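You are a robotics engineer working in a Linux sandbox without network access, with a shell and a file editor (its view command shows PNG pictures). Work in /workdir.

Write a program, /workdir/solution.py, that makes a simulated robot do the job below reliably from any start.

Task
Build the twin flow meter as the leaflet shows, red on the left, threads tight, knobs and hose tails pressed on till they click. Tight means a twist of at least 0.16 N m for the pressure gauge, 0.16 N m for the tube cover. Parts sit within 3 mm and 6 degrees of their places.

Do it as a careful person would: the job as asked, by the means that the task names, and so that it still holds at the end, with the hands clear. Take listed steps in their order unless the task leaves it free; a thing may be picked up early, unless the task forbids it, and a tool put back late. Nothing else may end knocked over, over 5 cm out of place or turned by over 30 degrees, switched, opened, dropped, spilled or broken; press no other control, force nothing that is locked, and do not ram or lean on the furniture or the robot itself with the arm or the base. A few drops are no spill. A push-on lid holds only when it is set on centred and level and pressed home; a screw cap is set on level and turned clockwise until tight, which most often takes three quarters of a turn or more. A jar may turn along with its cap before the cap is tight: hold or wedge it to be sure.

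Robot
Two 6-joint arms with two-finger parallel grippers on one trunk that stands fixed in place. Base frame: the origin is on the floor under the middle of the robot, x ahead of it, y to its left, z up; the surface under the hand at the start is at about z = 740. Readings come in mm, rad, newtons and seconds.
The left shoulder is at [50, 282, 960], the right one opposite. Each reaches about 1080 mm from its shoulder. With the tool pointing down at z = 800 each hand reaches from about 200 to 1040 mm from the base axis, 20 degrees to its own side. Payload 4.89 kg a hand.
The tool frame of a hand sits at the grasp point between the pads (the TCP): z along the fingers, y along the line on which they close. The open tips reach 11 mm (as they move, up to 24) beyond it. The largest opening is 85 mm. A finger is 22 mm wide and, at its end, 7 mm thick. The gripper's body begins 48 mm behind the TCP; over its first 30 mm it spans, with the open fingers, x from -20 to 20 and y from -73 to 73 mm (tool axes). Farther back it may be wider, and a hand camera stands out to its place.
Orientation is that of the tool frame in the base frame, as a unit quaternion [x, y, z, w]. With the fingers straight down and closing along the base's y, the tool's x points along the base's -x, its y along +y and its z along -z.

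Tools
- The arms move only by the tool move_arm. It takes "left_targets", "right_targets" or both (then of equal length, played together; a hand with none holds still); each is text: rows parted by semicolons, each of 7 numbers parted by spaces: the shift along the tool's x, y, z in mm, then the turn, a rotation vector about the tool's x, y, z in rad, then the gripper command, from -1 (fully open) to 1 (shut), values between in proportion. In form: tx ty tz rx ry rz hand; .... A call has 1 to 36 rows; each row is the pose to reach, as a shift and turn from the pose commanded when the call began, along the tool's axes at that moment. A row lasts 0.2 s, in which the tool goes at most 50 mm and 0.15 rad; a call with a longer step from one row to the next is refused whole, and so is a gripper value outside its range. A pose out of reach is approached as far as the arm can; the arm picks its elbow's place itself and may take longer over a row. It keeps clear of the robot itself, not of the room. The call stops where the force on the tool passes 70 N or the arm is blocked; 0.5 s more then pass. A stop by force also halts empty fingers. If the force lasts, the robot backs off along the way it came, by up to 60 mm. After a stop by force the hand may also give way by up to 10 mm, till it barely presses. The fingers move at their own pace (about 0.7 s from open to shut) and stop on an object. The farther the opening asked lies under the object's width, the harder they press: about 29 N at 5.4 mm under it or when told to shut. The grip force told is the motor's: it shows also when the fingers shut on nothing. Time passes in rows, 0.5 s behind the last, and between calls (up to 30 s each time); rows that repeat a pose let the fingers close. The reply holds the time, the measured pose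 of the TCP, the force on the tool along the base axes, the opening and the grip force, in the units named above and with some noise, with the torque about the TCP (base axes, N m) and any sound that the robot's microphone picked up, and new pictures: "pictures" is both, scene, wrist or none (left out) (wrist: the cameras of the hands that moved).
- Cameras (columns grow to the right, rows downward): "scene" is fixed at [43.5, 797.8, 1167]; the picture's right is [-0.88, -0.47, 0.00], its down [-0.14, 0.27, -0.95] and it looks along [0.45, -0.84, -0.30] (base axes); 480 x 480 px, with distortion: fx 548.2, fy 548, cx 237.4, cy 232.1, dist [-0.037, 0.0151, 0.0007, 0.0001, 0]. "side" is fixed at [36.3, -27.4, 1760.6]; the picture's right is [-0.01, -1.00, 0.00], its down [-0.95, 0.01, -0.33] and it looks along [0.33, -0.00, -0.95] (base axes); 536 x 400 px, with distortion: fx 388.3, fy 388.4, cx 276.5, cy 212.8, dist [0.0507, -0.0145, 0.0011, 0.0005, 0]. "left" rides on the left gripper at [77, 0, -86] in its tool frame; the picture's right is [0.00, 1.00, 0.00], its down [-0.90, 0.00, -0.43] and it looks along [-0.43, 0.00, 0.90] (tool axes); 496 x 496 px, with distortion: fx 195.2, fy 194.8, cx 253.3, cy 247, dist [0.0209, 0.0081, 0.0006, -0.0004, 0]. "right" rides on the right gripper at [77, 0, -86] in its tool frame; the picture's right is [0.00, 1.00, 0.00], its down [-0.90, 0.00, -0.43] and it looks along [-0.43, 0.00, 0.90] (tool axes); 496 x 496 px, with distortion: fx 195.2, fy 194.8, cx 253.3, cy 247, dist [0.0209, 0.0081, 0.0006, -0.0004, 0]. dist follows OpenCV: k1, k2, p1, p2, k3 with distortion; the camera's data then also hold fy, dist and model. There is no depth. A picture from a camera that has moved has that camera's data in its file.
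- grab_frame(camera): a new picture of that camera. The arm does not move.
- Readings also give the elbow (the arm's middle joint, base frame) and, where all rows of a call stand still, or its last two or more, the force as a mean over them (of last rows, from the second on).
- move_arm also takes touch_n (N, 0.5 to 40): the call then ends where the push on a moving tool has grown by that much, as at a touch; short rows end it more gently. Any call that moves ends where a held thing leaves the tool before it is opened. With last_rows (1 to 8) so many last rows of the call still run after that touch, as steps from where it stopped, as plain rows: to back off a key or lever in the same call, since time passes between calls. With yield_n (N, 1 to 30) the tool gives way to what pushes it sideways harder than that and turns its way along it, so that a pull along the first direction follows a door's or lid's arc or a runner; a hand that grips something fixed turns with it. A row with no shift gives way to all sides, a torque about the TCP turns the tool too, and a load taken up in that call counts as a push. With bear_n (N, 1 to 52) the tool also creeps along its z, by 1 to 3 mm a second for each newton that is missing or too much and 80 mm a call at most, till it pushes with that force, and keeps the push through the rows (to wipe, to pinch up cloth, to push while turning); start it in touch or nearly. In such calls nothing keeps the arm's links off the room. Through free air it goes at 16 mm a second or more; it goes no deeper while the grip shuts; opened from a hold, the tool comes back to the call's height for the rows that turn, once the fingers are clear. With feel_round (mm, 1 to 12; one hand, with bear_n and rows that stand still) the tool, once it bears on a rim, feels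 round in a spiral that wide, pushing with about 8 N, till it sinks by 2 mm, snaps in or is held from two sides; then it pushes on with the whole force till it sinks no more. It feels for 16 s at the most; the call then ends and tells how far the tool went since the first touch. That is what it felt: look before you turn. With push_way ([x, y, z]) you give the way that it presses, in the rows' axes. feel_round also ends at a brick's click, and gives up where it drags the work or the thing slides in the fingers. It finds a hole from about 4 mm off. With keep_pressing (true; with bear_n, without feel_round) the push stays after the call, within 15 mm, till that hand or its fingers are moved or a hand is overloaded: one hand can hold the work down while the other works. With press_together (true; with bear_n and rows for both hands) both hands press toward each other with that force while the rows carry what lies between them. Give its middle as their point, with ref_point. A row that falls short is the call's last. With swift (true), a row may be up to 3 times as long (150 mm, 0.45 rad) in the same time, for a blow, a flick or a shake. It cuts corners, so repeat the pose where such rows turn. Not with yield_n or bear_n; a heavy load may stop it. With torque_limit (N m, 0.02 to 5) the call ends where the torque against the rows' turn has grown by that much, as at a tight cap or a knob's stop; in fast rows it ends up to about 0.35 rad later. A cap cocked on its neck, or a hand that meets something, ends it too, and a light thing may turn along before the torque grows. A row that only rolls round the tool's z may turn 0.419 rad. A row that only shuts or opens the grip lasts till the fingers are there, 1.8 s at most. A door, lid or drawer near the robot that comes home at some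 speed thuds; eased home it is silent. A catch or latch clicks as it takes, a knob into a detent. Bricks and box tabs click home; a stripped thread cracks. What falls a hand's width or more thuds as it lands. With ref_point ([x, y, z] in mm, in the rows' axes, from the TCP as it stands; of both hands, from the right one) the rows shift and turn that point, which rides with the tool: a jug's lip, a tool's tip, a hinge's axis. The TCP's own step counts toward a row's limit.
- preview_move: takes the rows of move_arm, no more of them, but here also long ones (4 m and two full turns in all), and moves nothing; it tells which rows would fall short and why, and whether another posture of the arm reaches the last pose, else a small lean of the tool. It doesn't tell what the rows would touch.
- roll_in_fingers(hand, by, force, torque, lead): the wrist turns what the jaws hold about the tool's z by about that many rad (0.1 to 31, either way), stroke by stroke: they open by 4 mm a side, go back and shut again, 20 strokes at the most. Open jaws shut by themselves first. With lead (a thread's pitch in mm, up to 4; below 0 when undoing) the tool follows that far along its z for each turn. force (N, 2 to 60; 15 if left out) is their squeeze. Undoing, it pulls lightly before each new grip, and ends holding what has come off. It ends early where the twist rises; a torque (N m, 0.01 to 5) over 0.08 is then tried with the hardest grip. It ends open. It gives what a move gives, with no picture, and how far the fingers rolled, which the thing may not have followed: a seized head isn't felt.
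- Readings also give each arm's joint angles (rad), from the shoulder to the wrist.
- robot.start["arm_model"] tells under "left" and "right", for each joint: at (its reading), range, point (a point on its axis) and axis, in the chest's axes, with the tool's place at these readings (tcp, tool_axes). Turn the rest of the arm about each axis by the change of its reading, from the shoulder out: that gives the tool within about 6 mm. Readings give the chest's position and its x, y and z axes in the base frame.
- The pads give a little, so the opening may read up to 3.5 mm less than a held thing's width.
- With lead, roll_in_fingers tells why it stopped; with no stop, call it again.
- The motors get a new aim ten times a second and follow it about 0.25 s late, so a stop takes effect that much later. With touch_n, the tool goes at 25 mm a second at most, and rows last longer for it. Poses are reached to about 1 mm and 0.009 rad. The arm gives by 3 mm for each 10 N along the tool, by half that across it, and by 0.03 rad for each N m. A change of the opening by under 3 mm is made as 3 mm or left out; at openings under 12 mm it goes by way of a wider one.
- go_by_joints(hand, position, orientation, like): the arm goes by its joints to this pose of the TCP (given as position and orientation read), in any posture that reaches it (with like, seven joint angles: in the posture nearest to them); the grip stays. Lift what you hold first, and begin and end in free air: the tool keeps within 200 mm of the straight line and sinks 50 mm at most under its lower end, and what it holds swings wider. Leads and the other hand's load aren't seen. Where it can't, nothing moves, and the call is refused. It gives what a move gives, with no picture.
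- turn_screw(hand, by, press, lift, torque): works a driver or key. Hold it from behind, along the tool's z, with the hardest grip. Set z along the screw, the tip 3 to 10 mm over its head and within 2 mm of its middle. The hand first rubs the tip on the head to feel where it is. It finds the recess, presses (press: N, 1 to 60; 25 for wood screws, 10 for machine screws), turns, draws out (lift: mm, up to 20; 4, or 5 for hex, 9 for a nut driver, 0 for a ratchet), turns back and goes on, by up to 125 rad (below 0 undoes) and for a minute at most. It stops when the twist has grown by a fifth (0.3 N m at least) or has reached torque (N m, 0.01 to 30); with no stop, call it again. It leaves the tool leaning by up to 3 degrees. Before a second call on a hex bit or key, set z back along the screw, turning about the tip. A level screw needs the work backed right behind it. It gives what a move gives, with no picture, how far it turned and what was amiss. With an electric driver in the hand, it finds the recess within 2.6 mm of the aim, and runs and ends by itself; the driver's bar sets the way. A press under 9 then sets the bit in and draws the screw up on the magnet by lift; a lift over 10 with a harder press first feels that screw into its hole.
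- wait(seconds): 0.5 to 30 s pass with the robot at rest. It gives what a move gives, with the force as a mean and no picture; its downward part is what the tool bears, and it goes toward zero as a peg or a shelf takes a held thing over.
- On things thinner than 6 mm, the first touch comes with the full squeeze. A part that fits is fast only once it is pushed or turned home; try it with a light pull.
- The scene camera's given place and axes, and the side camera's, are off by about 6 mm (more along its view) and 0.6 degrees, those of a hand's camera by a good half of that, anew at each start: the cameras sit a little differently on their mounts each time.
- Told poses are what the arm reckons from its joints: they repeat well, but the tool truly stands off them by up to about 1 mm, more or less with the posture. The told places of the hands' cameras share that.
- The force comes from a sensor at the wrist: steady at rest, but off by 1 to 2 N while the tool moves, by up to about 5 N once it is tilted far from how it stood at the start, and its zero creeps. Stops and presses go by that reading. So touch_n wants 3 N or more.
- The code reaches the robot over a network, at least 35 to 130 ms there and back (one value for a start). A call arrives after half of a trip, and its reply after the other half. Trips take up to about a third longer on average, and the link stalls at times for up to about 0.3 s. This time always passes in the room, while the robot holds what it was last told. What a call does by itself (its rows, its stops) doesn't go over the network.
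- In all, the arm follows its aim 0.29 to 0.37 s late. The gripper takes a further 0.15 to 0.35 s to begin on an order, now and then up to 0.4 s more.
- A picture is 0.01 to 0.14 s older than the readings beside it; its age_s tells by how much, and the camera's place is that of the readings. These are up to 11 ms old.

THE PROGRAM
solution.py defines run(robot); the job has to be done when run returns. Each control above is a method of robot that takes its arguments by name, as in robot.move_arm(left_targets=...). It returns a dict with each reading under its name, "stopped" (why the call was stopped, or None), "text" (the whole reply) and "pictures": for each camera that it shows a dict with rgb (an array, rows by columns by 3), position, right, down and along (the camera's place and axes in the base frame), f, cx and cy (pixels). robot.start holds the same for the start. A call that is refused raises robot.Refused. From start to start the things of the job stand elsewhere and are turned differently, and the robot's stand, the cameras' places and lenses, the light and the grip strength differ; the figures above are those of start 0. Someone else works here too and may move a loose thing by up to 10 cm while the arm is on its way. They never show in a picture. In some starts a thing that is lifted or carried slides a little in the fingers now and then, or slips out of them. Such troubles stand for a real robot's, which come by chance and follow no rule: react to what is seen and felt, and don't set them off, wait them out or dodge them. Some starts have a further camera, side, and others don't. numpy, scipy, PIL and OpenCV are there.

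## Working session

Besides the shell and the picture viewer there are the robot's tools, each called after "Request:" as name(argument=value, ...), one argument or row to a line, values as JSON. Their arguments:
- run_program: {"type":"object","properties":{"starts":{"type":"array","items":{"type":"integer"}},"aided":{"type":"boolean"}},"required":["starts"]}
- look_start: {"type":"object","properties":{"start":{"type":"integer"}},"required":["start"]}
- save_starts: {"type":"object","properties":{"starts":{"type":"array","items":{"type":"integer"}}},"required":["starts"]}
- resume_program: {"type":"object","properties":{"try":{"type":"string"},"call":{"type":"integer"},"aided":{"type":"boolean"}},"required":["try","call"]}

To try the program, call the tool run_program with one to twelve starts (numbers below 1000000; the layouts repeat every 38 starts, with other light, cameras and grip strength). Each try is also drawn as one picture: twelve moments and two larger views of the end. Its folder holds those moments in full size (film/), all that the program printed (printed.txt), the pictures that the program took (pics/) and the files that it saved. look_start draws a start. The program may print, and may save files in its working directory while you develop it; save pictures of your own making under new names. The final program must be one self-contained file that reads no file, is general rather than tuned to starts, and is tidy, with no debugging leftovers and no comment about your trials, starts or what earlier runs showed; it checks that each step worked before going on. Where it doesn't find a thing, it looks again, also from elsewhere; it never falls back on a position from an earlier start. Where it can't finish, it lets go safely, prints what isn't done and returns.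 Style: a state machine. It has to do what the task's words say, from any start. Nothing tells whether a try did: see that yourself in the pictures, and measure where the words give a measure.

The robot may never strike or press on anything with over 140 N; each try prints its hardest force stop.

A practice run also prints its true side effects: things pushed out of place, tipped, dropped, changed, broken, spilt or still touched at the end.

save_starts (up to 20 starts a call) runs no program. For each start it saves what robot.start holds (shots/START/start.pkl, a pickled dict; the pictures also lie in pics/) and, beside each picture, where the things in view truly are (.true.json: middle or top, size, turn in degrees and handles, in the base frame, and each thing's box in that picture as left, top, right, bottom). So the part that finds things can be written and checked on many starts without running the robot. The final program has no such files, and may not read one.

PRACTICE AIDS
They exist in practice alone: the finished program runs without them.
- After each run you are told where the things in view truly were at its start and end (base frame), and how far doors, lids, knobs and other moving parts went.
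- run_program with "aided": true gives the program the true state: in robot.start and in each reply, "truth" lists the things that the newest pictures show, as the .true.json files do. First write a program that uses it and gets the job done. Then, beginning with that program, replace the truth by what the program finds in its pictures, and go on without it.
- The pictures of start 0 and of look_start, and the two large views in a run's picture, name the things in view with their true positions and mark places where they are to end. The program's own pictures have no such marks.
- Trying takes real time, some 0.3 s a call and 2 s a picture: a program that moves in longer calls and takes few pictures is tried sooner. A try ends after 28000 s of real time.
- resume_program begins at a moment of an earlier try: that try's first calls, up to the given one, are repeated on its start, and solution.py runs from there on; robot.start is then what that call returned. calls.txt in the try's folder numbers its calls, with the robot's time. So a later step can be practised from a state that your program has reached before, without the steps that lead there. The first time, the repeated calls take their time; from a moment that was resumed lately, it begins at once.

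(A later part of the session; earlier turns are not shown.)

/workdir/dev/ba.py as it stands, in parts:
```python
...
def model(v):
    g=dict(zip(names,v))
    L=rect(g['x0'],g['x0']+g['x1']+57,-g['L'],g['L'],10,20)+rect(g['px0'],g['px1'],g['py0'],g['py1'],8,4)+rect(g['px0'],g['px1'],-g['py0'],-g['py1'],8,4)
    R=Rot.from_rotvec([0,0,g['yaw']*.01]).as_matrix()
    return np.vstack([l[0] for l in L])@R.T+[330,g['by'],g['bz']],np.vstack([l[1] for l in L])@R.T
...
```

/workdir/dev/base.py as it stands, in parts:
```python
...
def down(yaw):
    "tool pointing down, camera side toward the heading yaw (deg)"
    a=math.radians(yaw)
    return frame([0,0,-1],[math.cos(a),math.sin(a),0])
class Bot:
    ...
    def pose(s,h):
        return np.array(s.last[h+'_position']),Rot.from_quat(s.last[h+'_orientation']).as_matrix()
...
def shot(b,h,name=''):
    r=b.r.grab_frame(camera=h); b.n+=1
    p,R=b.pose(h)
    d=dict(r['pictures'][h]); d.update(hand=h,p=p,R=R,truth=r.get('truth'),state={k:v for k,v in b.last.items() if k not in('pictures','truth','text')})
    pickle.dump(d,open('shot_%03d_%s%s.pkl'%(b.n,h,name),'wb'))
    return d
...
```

```bash
cat /workdir/runs/*start7/printed.txt
```

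```text
go right [ 420 -380 1050] err [-0.4  0.5 -0.3] [ 0.004 -0.004  0.   ] None t 1.7 [-0.271, -0.363, 0.0, 2.103, 1.742, 1.566, -0.271]
go left [320.   0. 916.] err [-0.2 -0.4  0.1] [ 0.004 -0.002  0.   ] None t 3.8 [0.744, 0.127, 0.0, 2.049, 2.176, 1.574, 0.745]
[320.2, -0.1, 916.3] [0.0, 1.0, 0.0, 0.0]
[320.2, -0.2, 916.3] [0.0, 1.0, 0.0, 0.0]
[320.2, -0.1, 916.3] [0.0, 1.0, 0.0, 0.0]
0 [320.2, -0.2, 916.3] [0.0, 1.0, 0.0, 0.0]
0 [320.2, -0.1, 916.3] [0.0, 1.0, 0.0, 0.0]
0.2 [320.2, -0.1, 916.3] [0.0, 1.0, 0.0, 0.0]
0.2 [320.2, -0.1, 916.3] [0.0, 1.0, 0.0, 0.0]
0.2 [319.4, 0.1, 916.3] [0.0, 1.0, 0.0, 0.0]
0.2 [319.9, 1.1, 916.2] [0.0, 1.0, 0.0, -0.001]
1 [319.9, 1.1, 916.2] [0.0, 1.0, 0.0, 0.0]
-1 [319.9, 1.1, 916.2] [0.0, 1.0, 0.0, 0.0]
5 [319.7, 6.0, 916.0] [0.0, 1.0, 0.0, 0.0]
-5 [319.9, 0.9, 916.3] [0.0, 1.0, 0.0, -0.001]
5 [320.1, 5.4, 916.2] [0.0, 1.0, 0.0, 0.0]
-5 [319.8, 0.9, 916.2] [0.0, 1.0, 0.0, -0.001]
20 [319.6, 20.5, 916.4] [0.0, 1.0, -0.001, 0.0]
-20 [319.9, 1.3, 916.2] [0.0, 1.0, 0.001, -0.001]
20 [319.5, 20.9, 916.1] [0.0, 1.0, -0.001, 0.0]
-20 [319.9, 0.8, 916.3] [0.0, 1.0, 0.001, -0.001]
[319.8, 0.9, 916.4] [0.0, 1.0, 0.0, 0.0]
above 26.0 [319.9, 34.9, 826.0] F [0.0, 0.7, 0.0] T [-0.11, -0.01, -0.01] w 0.0 26.2 | None ["left joints allow a turn about the tool's z of: [3.665, -2.269]"]
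touch 30.3 [320.3, 34.6, 809.7] F [-0.7, 0.1, 0.8] T [-0.04, -0.1, 0.01] w 0.0 22.1 | stopped in row 19 (left hand): the force on the tool changed by as much as was asked; the commanded pose now lies on the row's line, as far along as the tool got ["left joints allow a turn about the tool's z of: [3.665, -2.269]", "stopped in row 19 (left hand): the force on the tool changed by as much as was asked; the commanded pose now lies on the row's line, as far along as the tool got"]
rest 31.4 [320.3, 34.6, 809.7] F [-0.5, 0.2, 0.6] T [-0.04, -0.07, 0.01] w 0.0 25.8 | None []
at 36.9 [252.8, 235.6, 790.5] F [-0.6, 0.5, -0.1] T [-0.08, -0.09, 0.01] w 44.9 0.1 | None ["left hand out of reach, approached as far as the arm can: row 1 (row 1: the arm would meet the robot's body; short by 11.0 mm and 0.0 rad)", "left joints allow a turn about the tool's z of: [3.316, -2.793]"]
shut 38.1 [253.8, 235.2, 794.8] F [-1.5, 1.1, 13.9] T [-0.01, -0.03, 0.0] w 1.2 24.7 | None ["left joints allow a turn about the tool's z of: [3.316, -2.793]"]
over 43.4 [291.5, -44.8, 839.8] F [-0.7, -0.2, 0.4] T [0.03, -0.1, 0.01] w 0.0 24.8 | None ["left joints allow a turn about the tool's z of: [3.84, -2.094]"]
 dn 44.2 [291.3, -45.0, 837.9] F [-0.4, 0.8, 0.3] T [-0.12, -0.05, 0.01] w 0.0 24.5 | None ["left joints allow a turn about the tool's z of: [3.84, -2.094]"]
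 dn 45.1 [292.1, -45.2, 835.9] F [0.0, 0.4, 0.8] T [-0.07, -0.01, 0.0] w 0.0 24.9 | None ["left joints allow a turn about the tool's z of: [3.84, -2.094]"]
 dn 46.0 [292.2, -45.5, 834.0] F [0.2, 0.2, 1.1] T [-0.04, 0.03, 0.0] w 0.0 24.4 | None ["left joints allow a turn about the tool's z of: [3.84, -2.094]"]
 dn 46.9 [291.9, -45.4, 831.8] F [-0.2, 0.3, 1.0] T [-0.04, -0.03, 0.0] w 0.0 24.9 | None ["left joints allow a turn about the tool's z of: [3.84, -2.094]"]
 dn 47.8 [291.9, -45.4, 830.4] F [-1.0, 0.8, 2.8] T [-0.02, -0.06, 0.0] w 0.0 24.9 | None ["left joints allow a turn about the tool's z of: [3.84, -2.094]"]
 dn 48.7 [291.9, -45.4, 830.4] F [-0.8, 1.4, 5.8] T [-0.03, 0.0, 0.0] w 0.0 22.2 | None ["left joints allow a turn about the tool's z of: [3.84, -2.094]"]
 dn 49.6 [291.9, -45.4, 830.4] F [-2.1, 2.5, 11.0] T [-0.01, -0.06, 0.01] w 0.0 21.4 | None ["left joints allow a turn about the tool's z of: [3.84, -2.094]"]
 dn 50.5 [291.9, -45.4, 830.4] F [-2.8, 3.5, 16.1] T [0.04, 0.01, 0.0] w 0.0 22.1 | None ["left joints allow a turn about the tool's z of: [3.84, -2.094]"]
 dn 51.4 [291.9, -45.4, 830.4] F [-3.5, 4.8, 21.2] T [0.05, 0.03, 0.0] w 0.0 21.9 | None ["left joints allow a turn about the tool's z of: [3.84, -2.094]"]
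 dn 52.3 [291.9, -45.4, 830.3] F [-4.5, 5.8, 26.5] T [0.09, 0.03, 0.02] w 0.0 21.8 | None ["left joints allow a turn about the tool's z of: [3.84, -2.094]"]
 dn 53.2 [291.8, -45.4, 830.3] F [-5.2, 6.9, 31.6] T [0.1, 0.06, 0.01] w 0.0 21.8 | None ["left joints allow a turn about the tool's z of: [3.84, -2.094]"]
 dn 54.1 [291.8, -45.4, 830.3] F [-6.1, 8.0, 36.6] T [0.15, 0.06, 0.02] w 0.0 21.7 | None ["left joints allow a turn about the tool's z of: [3.84, -2.094]"]
   truth [('red valve knob', [219.0, -139.0, 749.0], 0, 23.0), ('green valve knob', [259.0, 219.0, 754.0], 30, -117.0), ('retaining knob', [323.0, -373.0, 836.0], 0, -90.0), ('retaining knob', [323.0, -457.0, 836.0], 0, -90.0)]
at 61.8 [380.4, 143.3, 802.4] F [-0.4, 0.1, 0.3] T [-0.01, -0.07, 0.01] w 30.0 0.1 | None ["left joints allow a turn about the tool's z of: [3.316, -2.618]"]
shut 63.3 [380.3, 143.3, 802.4] F [-0.3, -0.2, 0.1] T [0.03, -0.05, 0.02] w 7.2 31.4 | None ["left joints allow a turn about the tool's z of: [3.316, -2.618]"]
over 67.9 [291.8, 88.2, 856.6] F [-0.8, 0.1, -0.1] T [-0.03, -0.12, 0.0] w 7.2 31.6 | None ["left joints allow a turn about the tool's z of: [3.665, -2.443]"]
 dn 68.8 [291.9, 87.5, 854.3] F [-1.0, 0.0, 0.3] T [0.0, -0.13, 0.01] w 7.2 31.2 | None ["left joints allow a turn about the tool's z of: [3.665, -2.443]"]
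 dn 69.7 [292.3, 87.0, 852.4] F [-0.8, 1.1, 0.1] T [-0.16, -0.09, 0.01] w 7.2 31.4 | None ["left joints allow a turn about the tool's z of: [3.665, -2.443]"]
 dn 70.5 [292.1, 87.3, 850.3] F [-0.3, 0.8, 0.9] T [0.03, -0.07, 0.01] w 7.2 31.3 | None ["left joints allow a turn about the tool's z of: [3.665, -2.443]"]
 dn 71.4 [292.2, 87.5, 848.0] F [-0.5, 0.1, 0.2] T [0.04, -0.09, 0.0] w 7.2 31.8 | None ["left joints allow a turn about the tool's z of: [3.665, -2.443]"]
 dn 72.3 [292.3, 87.5, 845.7] F [-0.4, 0.9, 0.2] T [-0.09, -0.06, 0.0] w 7.2 31.8 | None ["left joints allow a turn about the tool's z of: [3.665, -2.443]"]
 dn 73.2 [292.2, 87.5, 843.9] F [-0.1, 0.5, 0.4] T [-0.09, -0.02, -0.01] w 7.2 32.0 | None ["left joints allow a turn about the tool's z of: [3.665, -2.443]"]
 dn 74.1 [292.2, 87.5, 842.1] F [-0.5, 0.3, -0.3] T [-0.06, -0.07, 0.0] w 7.2 31.3 | None ["left joints allow a turn about the tool's z of: [3.665, -2.443]"]
 dn 75.0 [292.1, 87.8, 840.2] F [-0.5, 0.9, -0.6] T [-0.09, -0.1, -0.01] w 7.2 31.8 | None ["left joints allow a turn about the tool's z of: [3.665, -2.443]"]
 dn 75.9 [292.1, 87.7, 839.7] F [-0.4, 0.8, 2.5] T [-0.13, -0.1, 0.0] w 7.2 31.7 | None ["left joints allow a turn about the tool's z of: [3.665, -2.443]"]
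 dn 76.8 [292.3, 87.7, 839.5] F [-1.2, 1.3, 6.2] T [-0.12, -0.09, -0.01] w 7.2 31.4 | None ["left joints allow a turn about the tool's z of: [3.665, -2.443]"]
 dn 77.7 [292.5, 87.5, 839.4] F [-1.9, 2.3, 11.4] T [-0.09, -0.07, 0.0] w 7.2 31.8 | None ["left joints allow a turn about the tool's z of: [3.665, -2.443]"]
   truth [('hose tail', [292.0, 88.0, 812.0], 0, -89.0), ('hose tail', [353.0, -153.0, 758.0], 90, 159.0)]
at 84.2 [344.0, 146.2, 784.4] F [-0.2, 0.5, 0.0] T [-0.07, -0.04, 0.01] w 30.0 0.0 | None ["left joints allow a turn about the tool's z of: [3.491, -2.618]"]
shut 85.5 [343.9, 146.2, 784.4] F [-0.6, 0.5, 0.0] T [-0.09, -0.08, 0.01] w 10.3 32.2 | None ["left joints allow a turn about the tool's z of: [3.491, -2.618]"]
over 90.5 [339.8, 0.4, 853.1] F [-0.3, -0.1, 0.5] T [0.01, -0.04, 0.01] w 10.3 31.8 | None ["left joints allow a turn about the tool's z of: [3.665, -2.269]"]
 dn 91.4 [339.9, 0.2, 851.0] F [-0.5, 0.2, -0.2] T [-0.04, -0.08, 0.01] w 10.3 32.2 | None ["left joints allow a turn about the tool's z of: [3.665, -2.269]"]
 dn 92.3 [339.8, -0.2, 849.3] F [-0.8, 0.2, 0.0] T [-0.05, -0.13, 0.01] w 10.3 31.9 | None ["left joints allow a turn about the tool's z of: [3.665, -2.269]"]
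 dn 93.2 [339.9, -0.0, 847.5] F [-0.7, -0.5, 0.5] T [0.07, -0.11, 0.0] w 10.3 32.5 | None ["left joints allow a turn about the tool's z of: [3.665, -2.269]"]
 dn 94.1 [339.7, 0.0, 845.2] F [-1.0, -0.3, 0.3] T [0.03, -0.15, 0.01] w 10.3 31.9 | None ["left joints allow a turn about the tool's z of: [3.665, -2.269]"]
 dn 95.0 [339.9, -0.1, 843.2] F [-1.4, 0.5, 0.2] T [-0.08, -0.21, 0.01] w 10.3 31.8 | None ["left joints allow a turn about the tool's z of: [3.665, -2.269]"]
   truth [('sintered filter', [340.0, 0.0, 795.0], 0, 57.0)]
at 101.0 [445.5, -0.2, 799.1] F [-0.7, 0.2, 0.3] T [-0.03, -0.1, 0.01] w 70.3 0.0 | None ["left joints allow a turn about the tool's z of: [3.665, -2.443]"]
shut 103.0 [445.4, -0.1, 799.1] F [-0.9, 0.0, 0.9] T [-0.01, -0.12, 0.0] w 49.9 31.2 | None ["left joints allow a turn about the tool's z of: [3.665, -2.443]"]
over 107.6 [340.1, -1.1, 864.4] F [-1.2, 0.0, -0.4] T [0.01, -0.16, 0.02] w 49.9 31.4 | None ["left joints allow a turn about the tool's z of: [3.665, -2.269]"]
 dn 108.5 [339.9, -0.9, 862.3] F [-1.3, 0.4, 0.0] T [-0.05, -0.18, 0.01] w 49.9 31.5 | None ["left joints allow a turn about the tool's z of: [3.665, -2.269]"]
 dn 109.4 [340.1, -0.9, 859.9] F [-0.9, 0.0, -0.4] T [0.0, -0.13, 0.02] w 49.9 31.9 | None ["left joints allow a turn about the tool's z of: [3.665, -2.269]"]
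 dn 110.3 [340.2, -1.0, 858.5] F [0.1, -0.2, -0.5] T [0.06, -0.02, 0.02] w 49.9 31.7 | None ["left joints allow a turn about the tool's z of: [3.665, -2.269]"]
 dn 111.2 [340.1, -0.9, 856.2] F [-0.4, 1.3, 0.0] T [-0.01, -0.07, 0.01] w 49.9 32.3 | None ["left joints allow a turn about the tool's z of: [3.665, -2.269]"]
 dn 112.0 [340.4, -0.5, 855.1] F [1.9, 1.2, 1.5] T [0.03, 0.01, 0.02] w 49.9 31.4 | None ["left joints allow a turn about the tool's z of: [3.665, -2.269]"]
 dn 113.0 [340.4, -0.5, 855.1] F [0.0, 1.7, 5.7] T [0.0, 0.02, 0.01] w 49.9 31.2 | None ["left joints allow a turn about the tool's z of: [3.665, -2.269]"]
 dn 113.8 [340.4, -0.5, 855.1] F [-1.0, 2.4, 10.8] T [0.06, 0.04, 0.01] w 49.9 32.0 | None ["left joints allow a turn about the tool's z of: [3.665, -2.269]"]
   truth [('pressure gauge', [340.0, 0.0, 831.0], 0, -90.0)]
roll 158.6 [339.8, -0.2, 853.1] F [-0.5, 0.6, -0.1] T [-0.09, -0.06, 0.01] w 73.9 0.1 | None ['fingers rolled: 12.008', 'strokes: 5']
   truth [('pressure gauge', [340.0, 0.0, 829.0], 0, -58.0)]
roll 198.8 [339.9, -0.1, 852.2] F [-0.5, 0.5, -0.4] T [-0.06, -0.09, 0.01] w 73.9 0.1 | the twist at the wrist rose to the torque asked for ['fingers rolled: 6.004', 'strokes: 4', 'stopped: the twist at the wrist rose to the torque asked for']
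   truth [('pressure gauge', [340.0, 0.0, 827.0], 0, -83.0)]
[0.71, 0.257, 0.0, 2.1, 2.36, 1.562, -1.332] [0.853, 0.523, -0.003, 0.003]
go left [ 3.399e+02 -1.000e-01  9.400e+02] err [ 0.  -0.1 -0.1] [0. 0. 0.] None t 203.8 [0.714, 0.117, 0.0, 1.99, 2.107, 1.571, 0.714]
at 207.3 [448.4, 109.8, 836.4] F [-0.9, 0.9, -0.4] T [-0.13, -0.12, 0.01] w 35.3 0.1 | None ["left joints allow a turn about the tool's z of: [3.316, -2.618]"]
shut 208.8 [448.3, 109.8, 836.4] F [-0.8, 1.0, -0.4] T [-0.15, -0.11, 0.01] w 18.0 31.9 | None ["left joints allow a turn about the tool's z of: [3.316, -2.618]"]
over 213.2 [344.0, 65.9, 887.5] F [-0.3, 0.0, 0.2] T [-0.01, -0.05, 0.02] w 18.0 32.3 | None ["left joints allow a turn about the tool's z of: [3.491, -2.443]"]
 dn 214.1 [343.9, 66.2, 885.3] F [-0.7, 0.8, -0.2] T [-0.11, -0.11, 0.0] w 18.0 31.9 | None ["left joints allow a turn about the tool's z of: [3.491, -2.443]"]
 dn 215.0 [343.7, 66.2, 883.1] F [-0.8, 0.6, 0.1] T [-0.09, -0.11, 0.01] w 18.0 32.0 | None ["left joints allow a turn about the tool's z of: [3.491, -2.443]"]
 dn 215.8 [343.8, 65.9, 881.0] F [-0.9, 0.5, 0.2] T [-0.08, -0.12, 0.01] w 18.0 31.7 | None ["left joints allow a turn about the tool's z of: [3.491, -2.443]"]
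 dn 216.8 [343.9, 66.1, 878.9] F [-0.5, 0.6, 0.3] T [-0.08, -0.08, 0.0] w 18.0 31.8 | None ["left joints allow a turn about the tool's z of: [3.491, -2.443]"]
 dn 217.7 [344.0, 66.0, 877.0] F [-0.9, 0.6, -0.1] T [-0.09, -0.13, 0.01] w 18.0 31.9 | None ["left joints allow a turn about the tool's z of: [3.491, -2.443]"]
 dn 218.6 [343.9, 66.1, 875.2] F [-0.8, 0.8, -0.8] T [-0.13, -0.11, 0.01] w 18.0 31.9 | None ["left joints allow a turn about the tool's z of: [3.491, -2.443]"]
 dn 219.4 [343.9, 66.1, 873.1] F [-1.0, -0.1, -0.6] T [0.01, -0.15, 0.0] w 18.0 32.2 | None ["left joints allow a turn about the tool's z of: [3.491, -2.443]"]
 dn 220.3 [343.9, 66.1, 872.2] F [-1.5, 0.7, 3.5] T [0.0, -0.1, 0.01] w 18.0 31.7 | None ["left joints allow a turn about the tool's z of: [3.491, -2.443]"]
   truth [('flow tube', [344.0, 66.0, 828.0], 0, -90.0), ('flow tube', [448.0, -110.0, 792.0], 0, -90.0)]
at 226.6 [247.4, 10.4, 783.7] F [-0.7, 0.6, 0.3] T [-0.1, -0.1, 0.01] w 30.0 0.0 | None ["left joints allow a turn about the tool's z of: [3.84, -2.094]"]
shut 228.1 [247.5, 10.3, 784.0] F [-0.5, 1.1, 0.0] T [-0.16, -0.08, 0.0] w 10.3 31.4 | None ["left joints allow a turn about the tool's z of: [3.84, -2.094]"]
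over 232.7 [343.5, 65.9, 908.0] F [-0.5, 0.3, 0.7] T [-0.05, -0.06, 0.01] w 10.3 31.8 | None ["left joints allow a turn about the tool's z of: [3.665, -2.443]"]
 dn 233.6 [343.4, 66.0, 906.2] F [-0.3, 0.3, 0.4] T [-0.05, -0.04, 0.02] w 10.3 31.3 | None ["left joints allow a turn about the tool's z of: [3.665, -2.443]"]
 dn 234.5 [343.4, 66.2, 903.8] F [-1.2, 0.5, 1.0] T [-0.09, -0.17, 0.02] w 10.3 31.5 | None ["left joints allow a turn about the tool's z of: [3.665, -2.443]"]
 dn 235.4 [343.5, 66.0, 902.1] F [-0.9, 0.4, 0.4] T [-0.08, -0.13, 0.02] w 10.3 31.4 | None ["left joints allow a turn about the tool's z of: [3.665, -2.443]"]
 dn 236.3 [343.4, 66.1, 899.8] F [-1.0, 0.3, 0.3] T [-0.05, -0.15, 0.0] w 10.3 32.1 | None ["left joints allow a turn about the tool's z of: [3.665, -2.443]"]
 dn 237.2 [343.9, 67.0, 898.2] F [-0.4, -0.2, -0.4] T [0.04, -0.05, 0.01] w 10.3 32.1 | None ["left joints allow a turn about the tool's z of: [3.665, -2.443]"]
   truth [('red float', [345.0, 66.0, 817.0], 0, -103.0), ('green float', [468.0, -47.0, 759.0], 0, -94.0)]
at 243.4 [440.7, 174.8, 848.7] F [-0.3, 0.5, 0.2] T [-0.08, -0.04, 0.01] w 54.7 0.0 | None ["left joints allow a turn about the tool's z of: [3.316, -2.793]"]
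shut 245.6 [440.6, 174.9, 848.7] F [-1.0, 0.6, -0.2] T [-0.1, -0.12, 0.0] w 36.5 31.7 | None ["left joints allow a turn about the tool's z of: [3.316, -2.793]"]
cover 251.3 [343.6, 66.7, 949.3] F [0.2, 0.4, -0.3] T [-0.06, 0.03, 0.02] w 36.5 31.5 | None ["left joints allow a turn about the tool's z of: [3.665, -2.443]"]
over 253.3 [344.6, 67.0, 898.7] F [-0.8, -0.1, 0.5] T [0.01, -0.11, 0.0] w 36.5 31.4 | None ["left joints allow a turn about the tool's z of: [3.665, -2.443]"]
 dn 254.2 [344.7, 66.8, 896.5] F [-0.9, 0.9, -0.3] T [-0.13, -0.14, 0.01] w 36.5 31.4 | None ["left joints allow a turn about the tool's z of: [3.665, -2.443]"]
 dn 255.1 [344.6, 67.2, 894.3] F [-0.9, 0.2, -0.8] T [-0.08, -0.12, 0.01] w 36.5 32.2 | None ["left joints allow a turn about the tool's z of: [3.665, -2.443]"]
 dn 256.0 [344.5, 67.0, 892.4] F [-1.1, 1.0, -0.6] T [-0.18, -0.18, 0.01] w 36.5 31.5 | None ["left joints allow a turn about the tool's z of: [3.665, -2.443]"]
 dn 256.9 [344.7, 66.7, 890.5] F [-0.6, -0.1, -0.5] T [-0.07, -0.09, 0.0] w 36.5 31.9 | None ["left joints allow a turn about the tool's z of: [3.665, -2.443]"]
 dn 257.8 [344.5, 66.9, 889.9] F [-0.8, 1.1, 2.8] T [-0.07, -0.01, 0.0] w 36.5 31.9 | None ["left joints allow a turn about the tool's z of: [3.665, -2.443]"]
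 dn 258.7 [344.5, 66.8, 889.9] F [-1.9, 1.7, 8.1] T [-0.03, 0.0, 0.01] w 36.5 31.9 | None ["left joints allow a turn about the tool's z of: [3.665, -2.443]"]
 dn 259.6 [344.5, 66.8, 889.9] F [-2.8, 2.4, 13.3] T [0.0, 0.07, 0.02] w 36.5 32.0 | None ["left joints allow a turn about the tool's z of: [3.665, -2.443]"]
 dn 260.5 [344.5, 66.8, 889.9] F [-3.8, 3.8, 18.4] T [-0.03, 0.09, 0.02] w 36.5 32.1 | None ["left joints allow a turn about the tool's z of: [3.665, -2.443]"]
   truth [('tube cover', [344.0, 67.0, 842.0], 0, -90.0), ('tube cover', [440.0, -175.0, 801.0], 0, -90.0)]
roll 304.0 [343.9, 66.6, 887.5] F [-0.6, 0.3, 0.0] T [-0.05, -0.1, 0.0] w 54.5 0.0 | None ['fingers rolled: 12.008', 'strokes: 5']
   truth [('tube cover', [344.0, 67.0, 839.0], 0, -57.0), ('tube cover', [440.0, -175.0, 801.0], 0, -90.0)]
roll 343.1 [344.6, 67.4, 886.9] F [-0.5, -0.2, -0.1] T [0.01, -0.07, 0.01] w 54.5 0.1 | the twist at the wrist rose to the torque asked for ['fingers rolled: 6.004', 'strokes: 4', 'stopped: the twist at the wrist rose to the torque asked for']
   truth [('tube cover', [344.0, 67.0, 838.0], 0, -82.0), ('tube cover', [440.0, -175.0, 801.0], 0, -90.0)]
```

```bash
cd /workdir
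cat >> dev/base.py <<'E'
def both(b,targets,step=140,rstep=0.42,swift=True,settle=1,**kw):
    rows={h:b.rows(h,p,R,step,rstep) for h,(p,R) in targets.items()}
    n=max(len(r) for r in rows.values()); a={}
    for h,r in rows.items():
        e=np.array(r[-1]); L=[list(e[:6]*k/n)+[e[6]] for k in range(1,n+1)]; L+=[L[-1]]*settle
        a[h+'_targets']=';'.join(' '.join('%.4f'%v for v in q) for q in L)
    b.last=b.r.move_arm(**a,swift=swift,**kw)
    print('both',b.last['time_s'],b.last['stopped'],[(h,np.round(b.pose(h)[0]-t[0],1).tolist()) for h,t in targets.items()],[l for l in b.last['text'].split('\n') if 'reach' in l])
E
cat > solution.py <<'E'
import sys,os,time
sys.path.insert(0,'/workdir/dev')
from base import *
def run(robot):
    b=Bot(robot); D=down(180); t0=time.time(); T={}
    def S(h,name):
        d=shot(b,h,name)
        for t in d['truth']: T[(t['name'],tuple(t['centre']))]=t
    both(b,{'left':([450,150,1050],D),'right':([450,-150,1050],D)}); S('left','_over'); S('right','_over')
    tubes=[t['centre'] for t in T.values() if t['name']=='flow tube']
    O=np.r_[np.mean(tubes,0)[:2]-[128,0],0]
    for y in (40,150,260):
        both(b,{'left':(O+[97,y,925],D),'right':(O+[97,y-300,925],D)}); S('left','_survey'); S('right','_survey')
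    parts=[t for t in T.values() if any(w in t['name'] for w in ['float','valve','hose','gauge','filter','cover','flow tube'])]
    park={'left':O+[97,380,950],'right':O+[97,-380,950]}
    for h,o,s in (('right','left',-1),('left','right',1)):
        both(b,{h:(O+[40,0,880],D),o:(park[o],D)}); S(h,'_block')
        both(b,{h:(O+[0,0,880],down(180-s*150))}); S(h,'_block')
        both(b,{h:(O+[40,0,880],D)}) 
        L=sorted([t for t in parts if (t['centre'][1]-O[1])*s>=0],key=lambda t:t['centre'][1]*s)
        for k,t in enumerate(L):
            c=t['centre']; both(b,{h:([max(c[0]+(k%2)*50,290),c[1],878],D)}); S(h,'_close')
    pickle.dump(dict(O=O,T=list(T.values())),open('truth.pkl','wb'))
    print('wall',t0,time.time()-t0)
E
```

```text
(no output)
```

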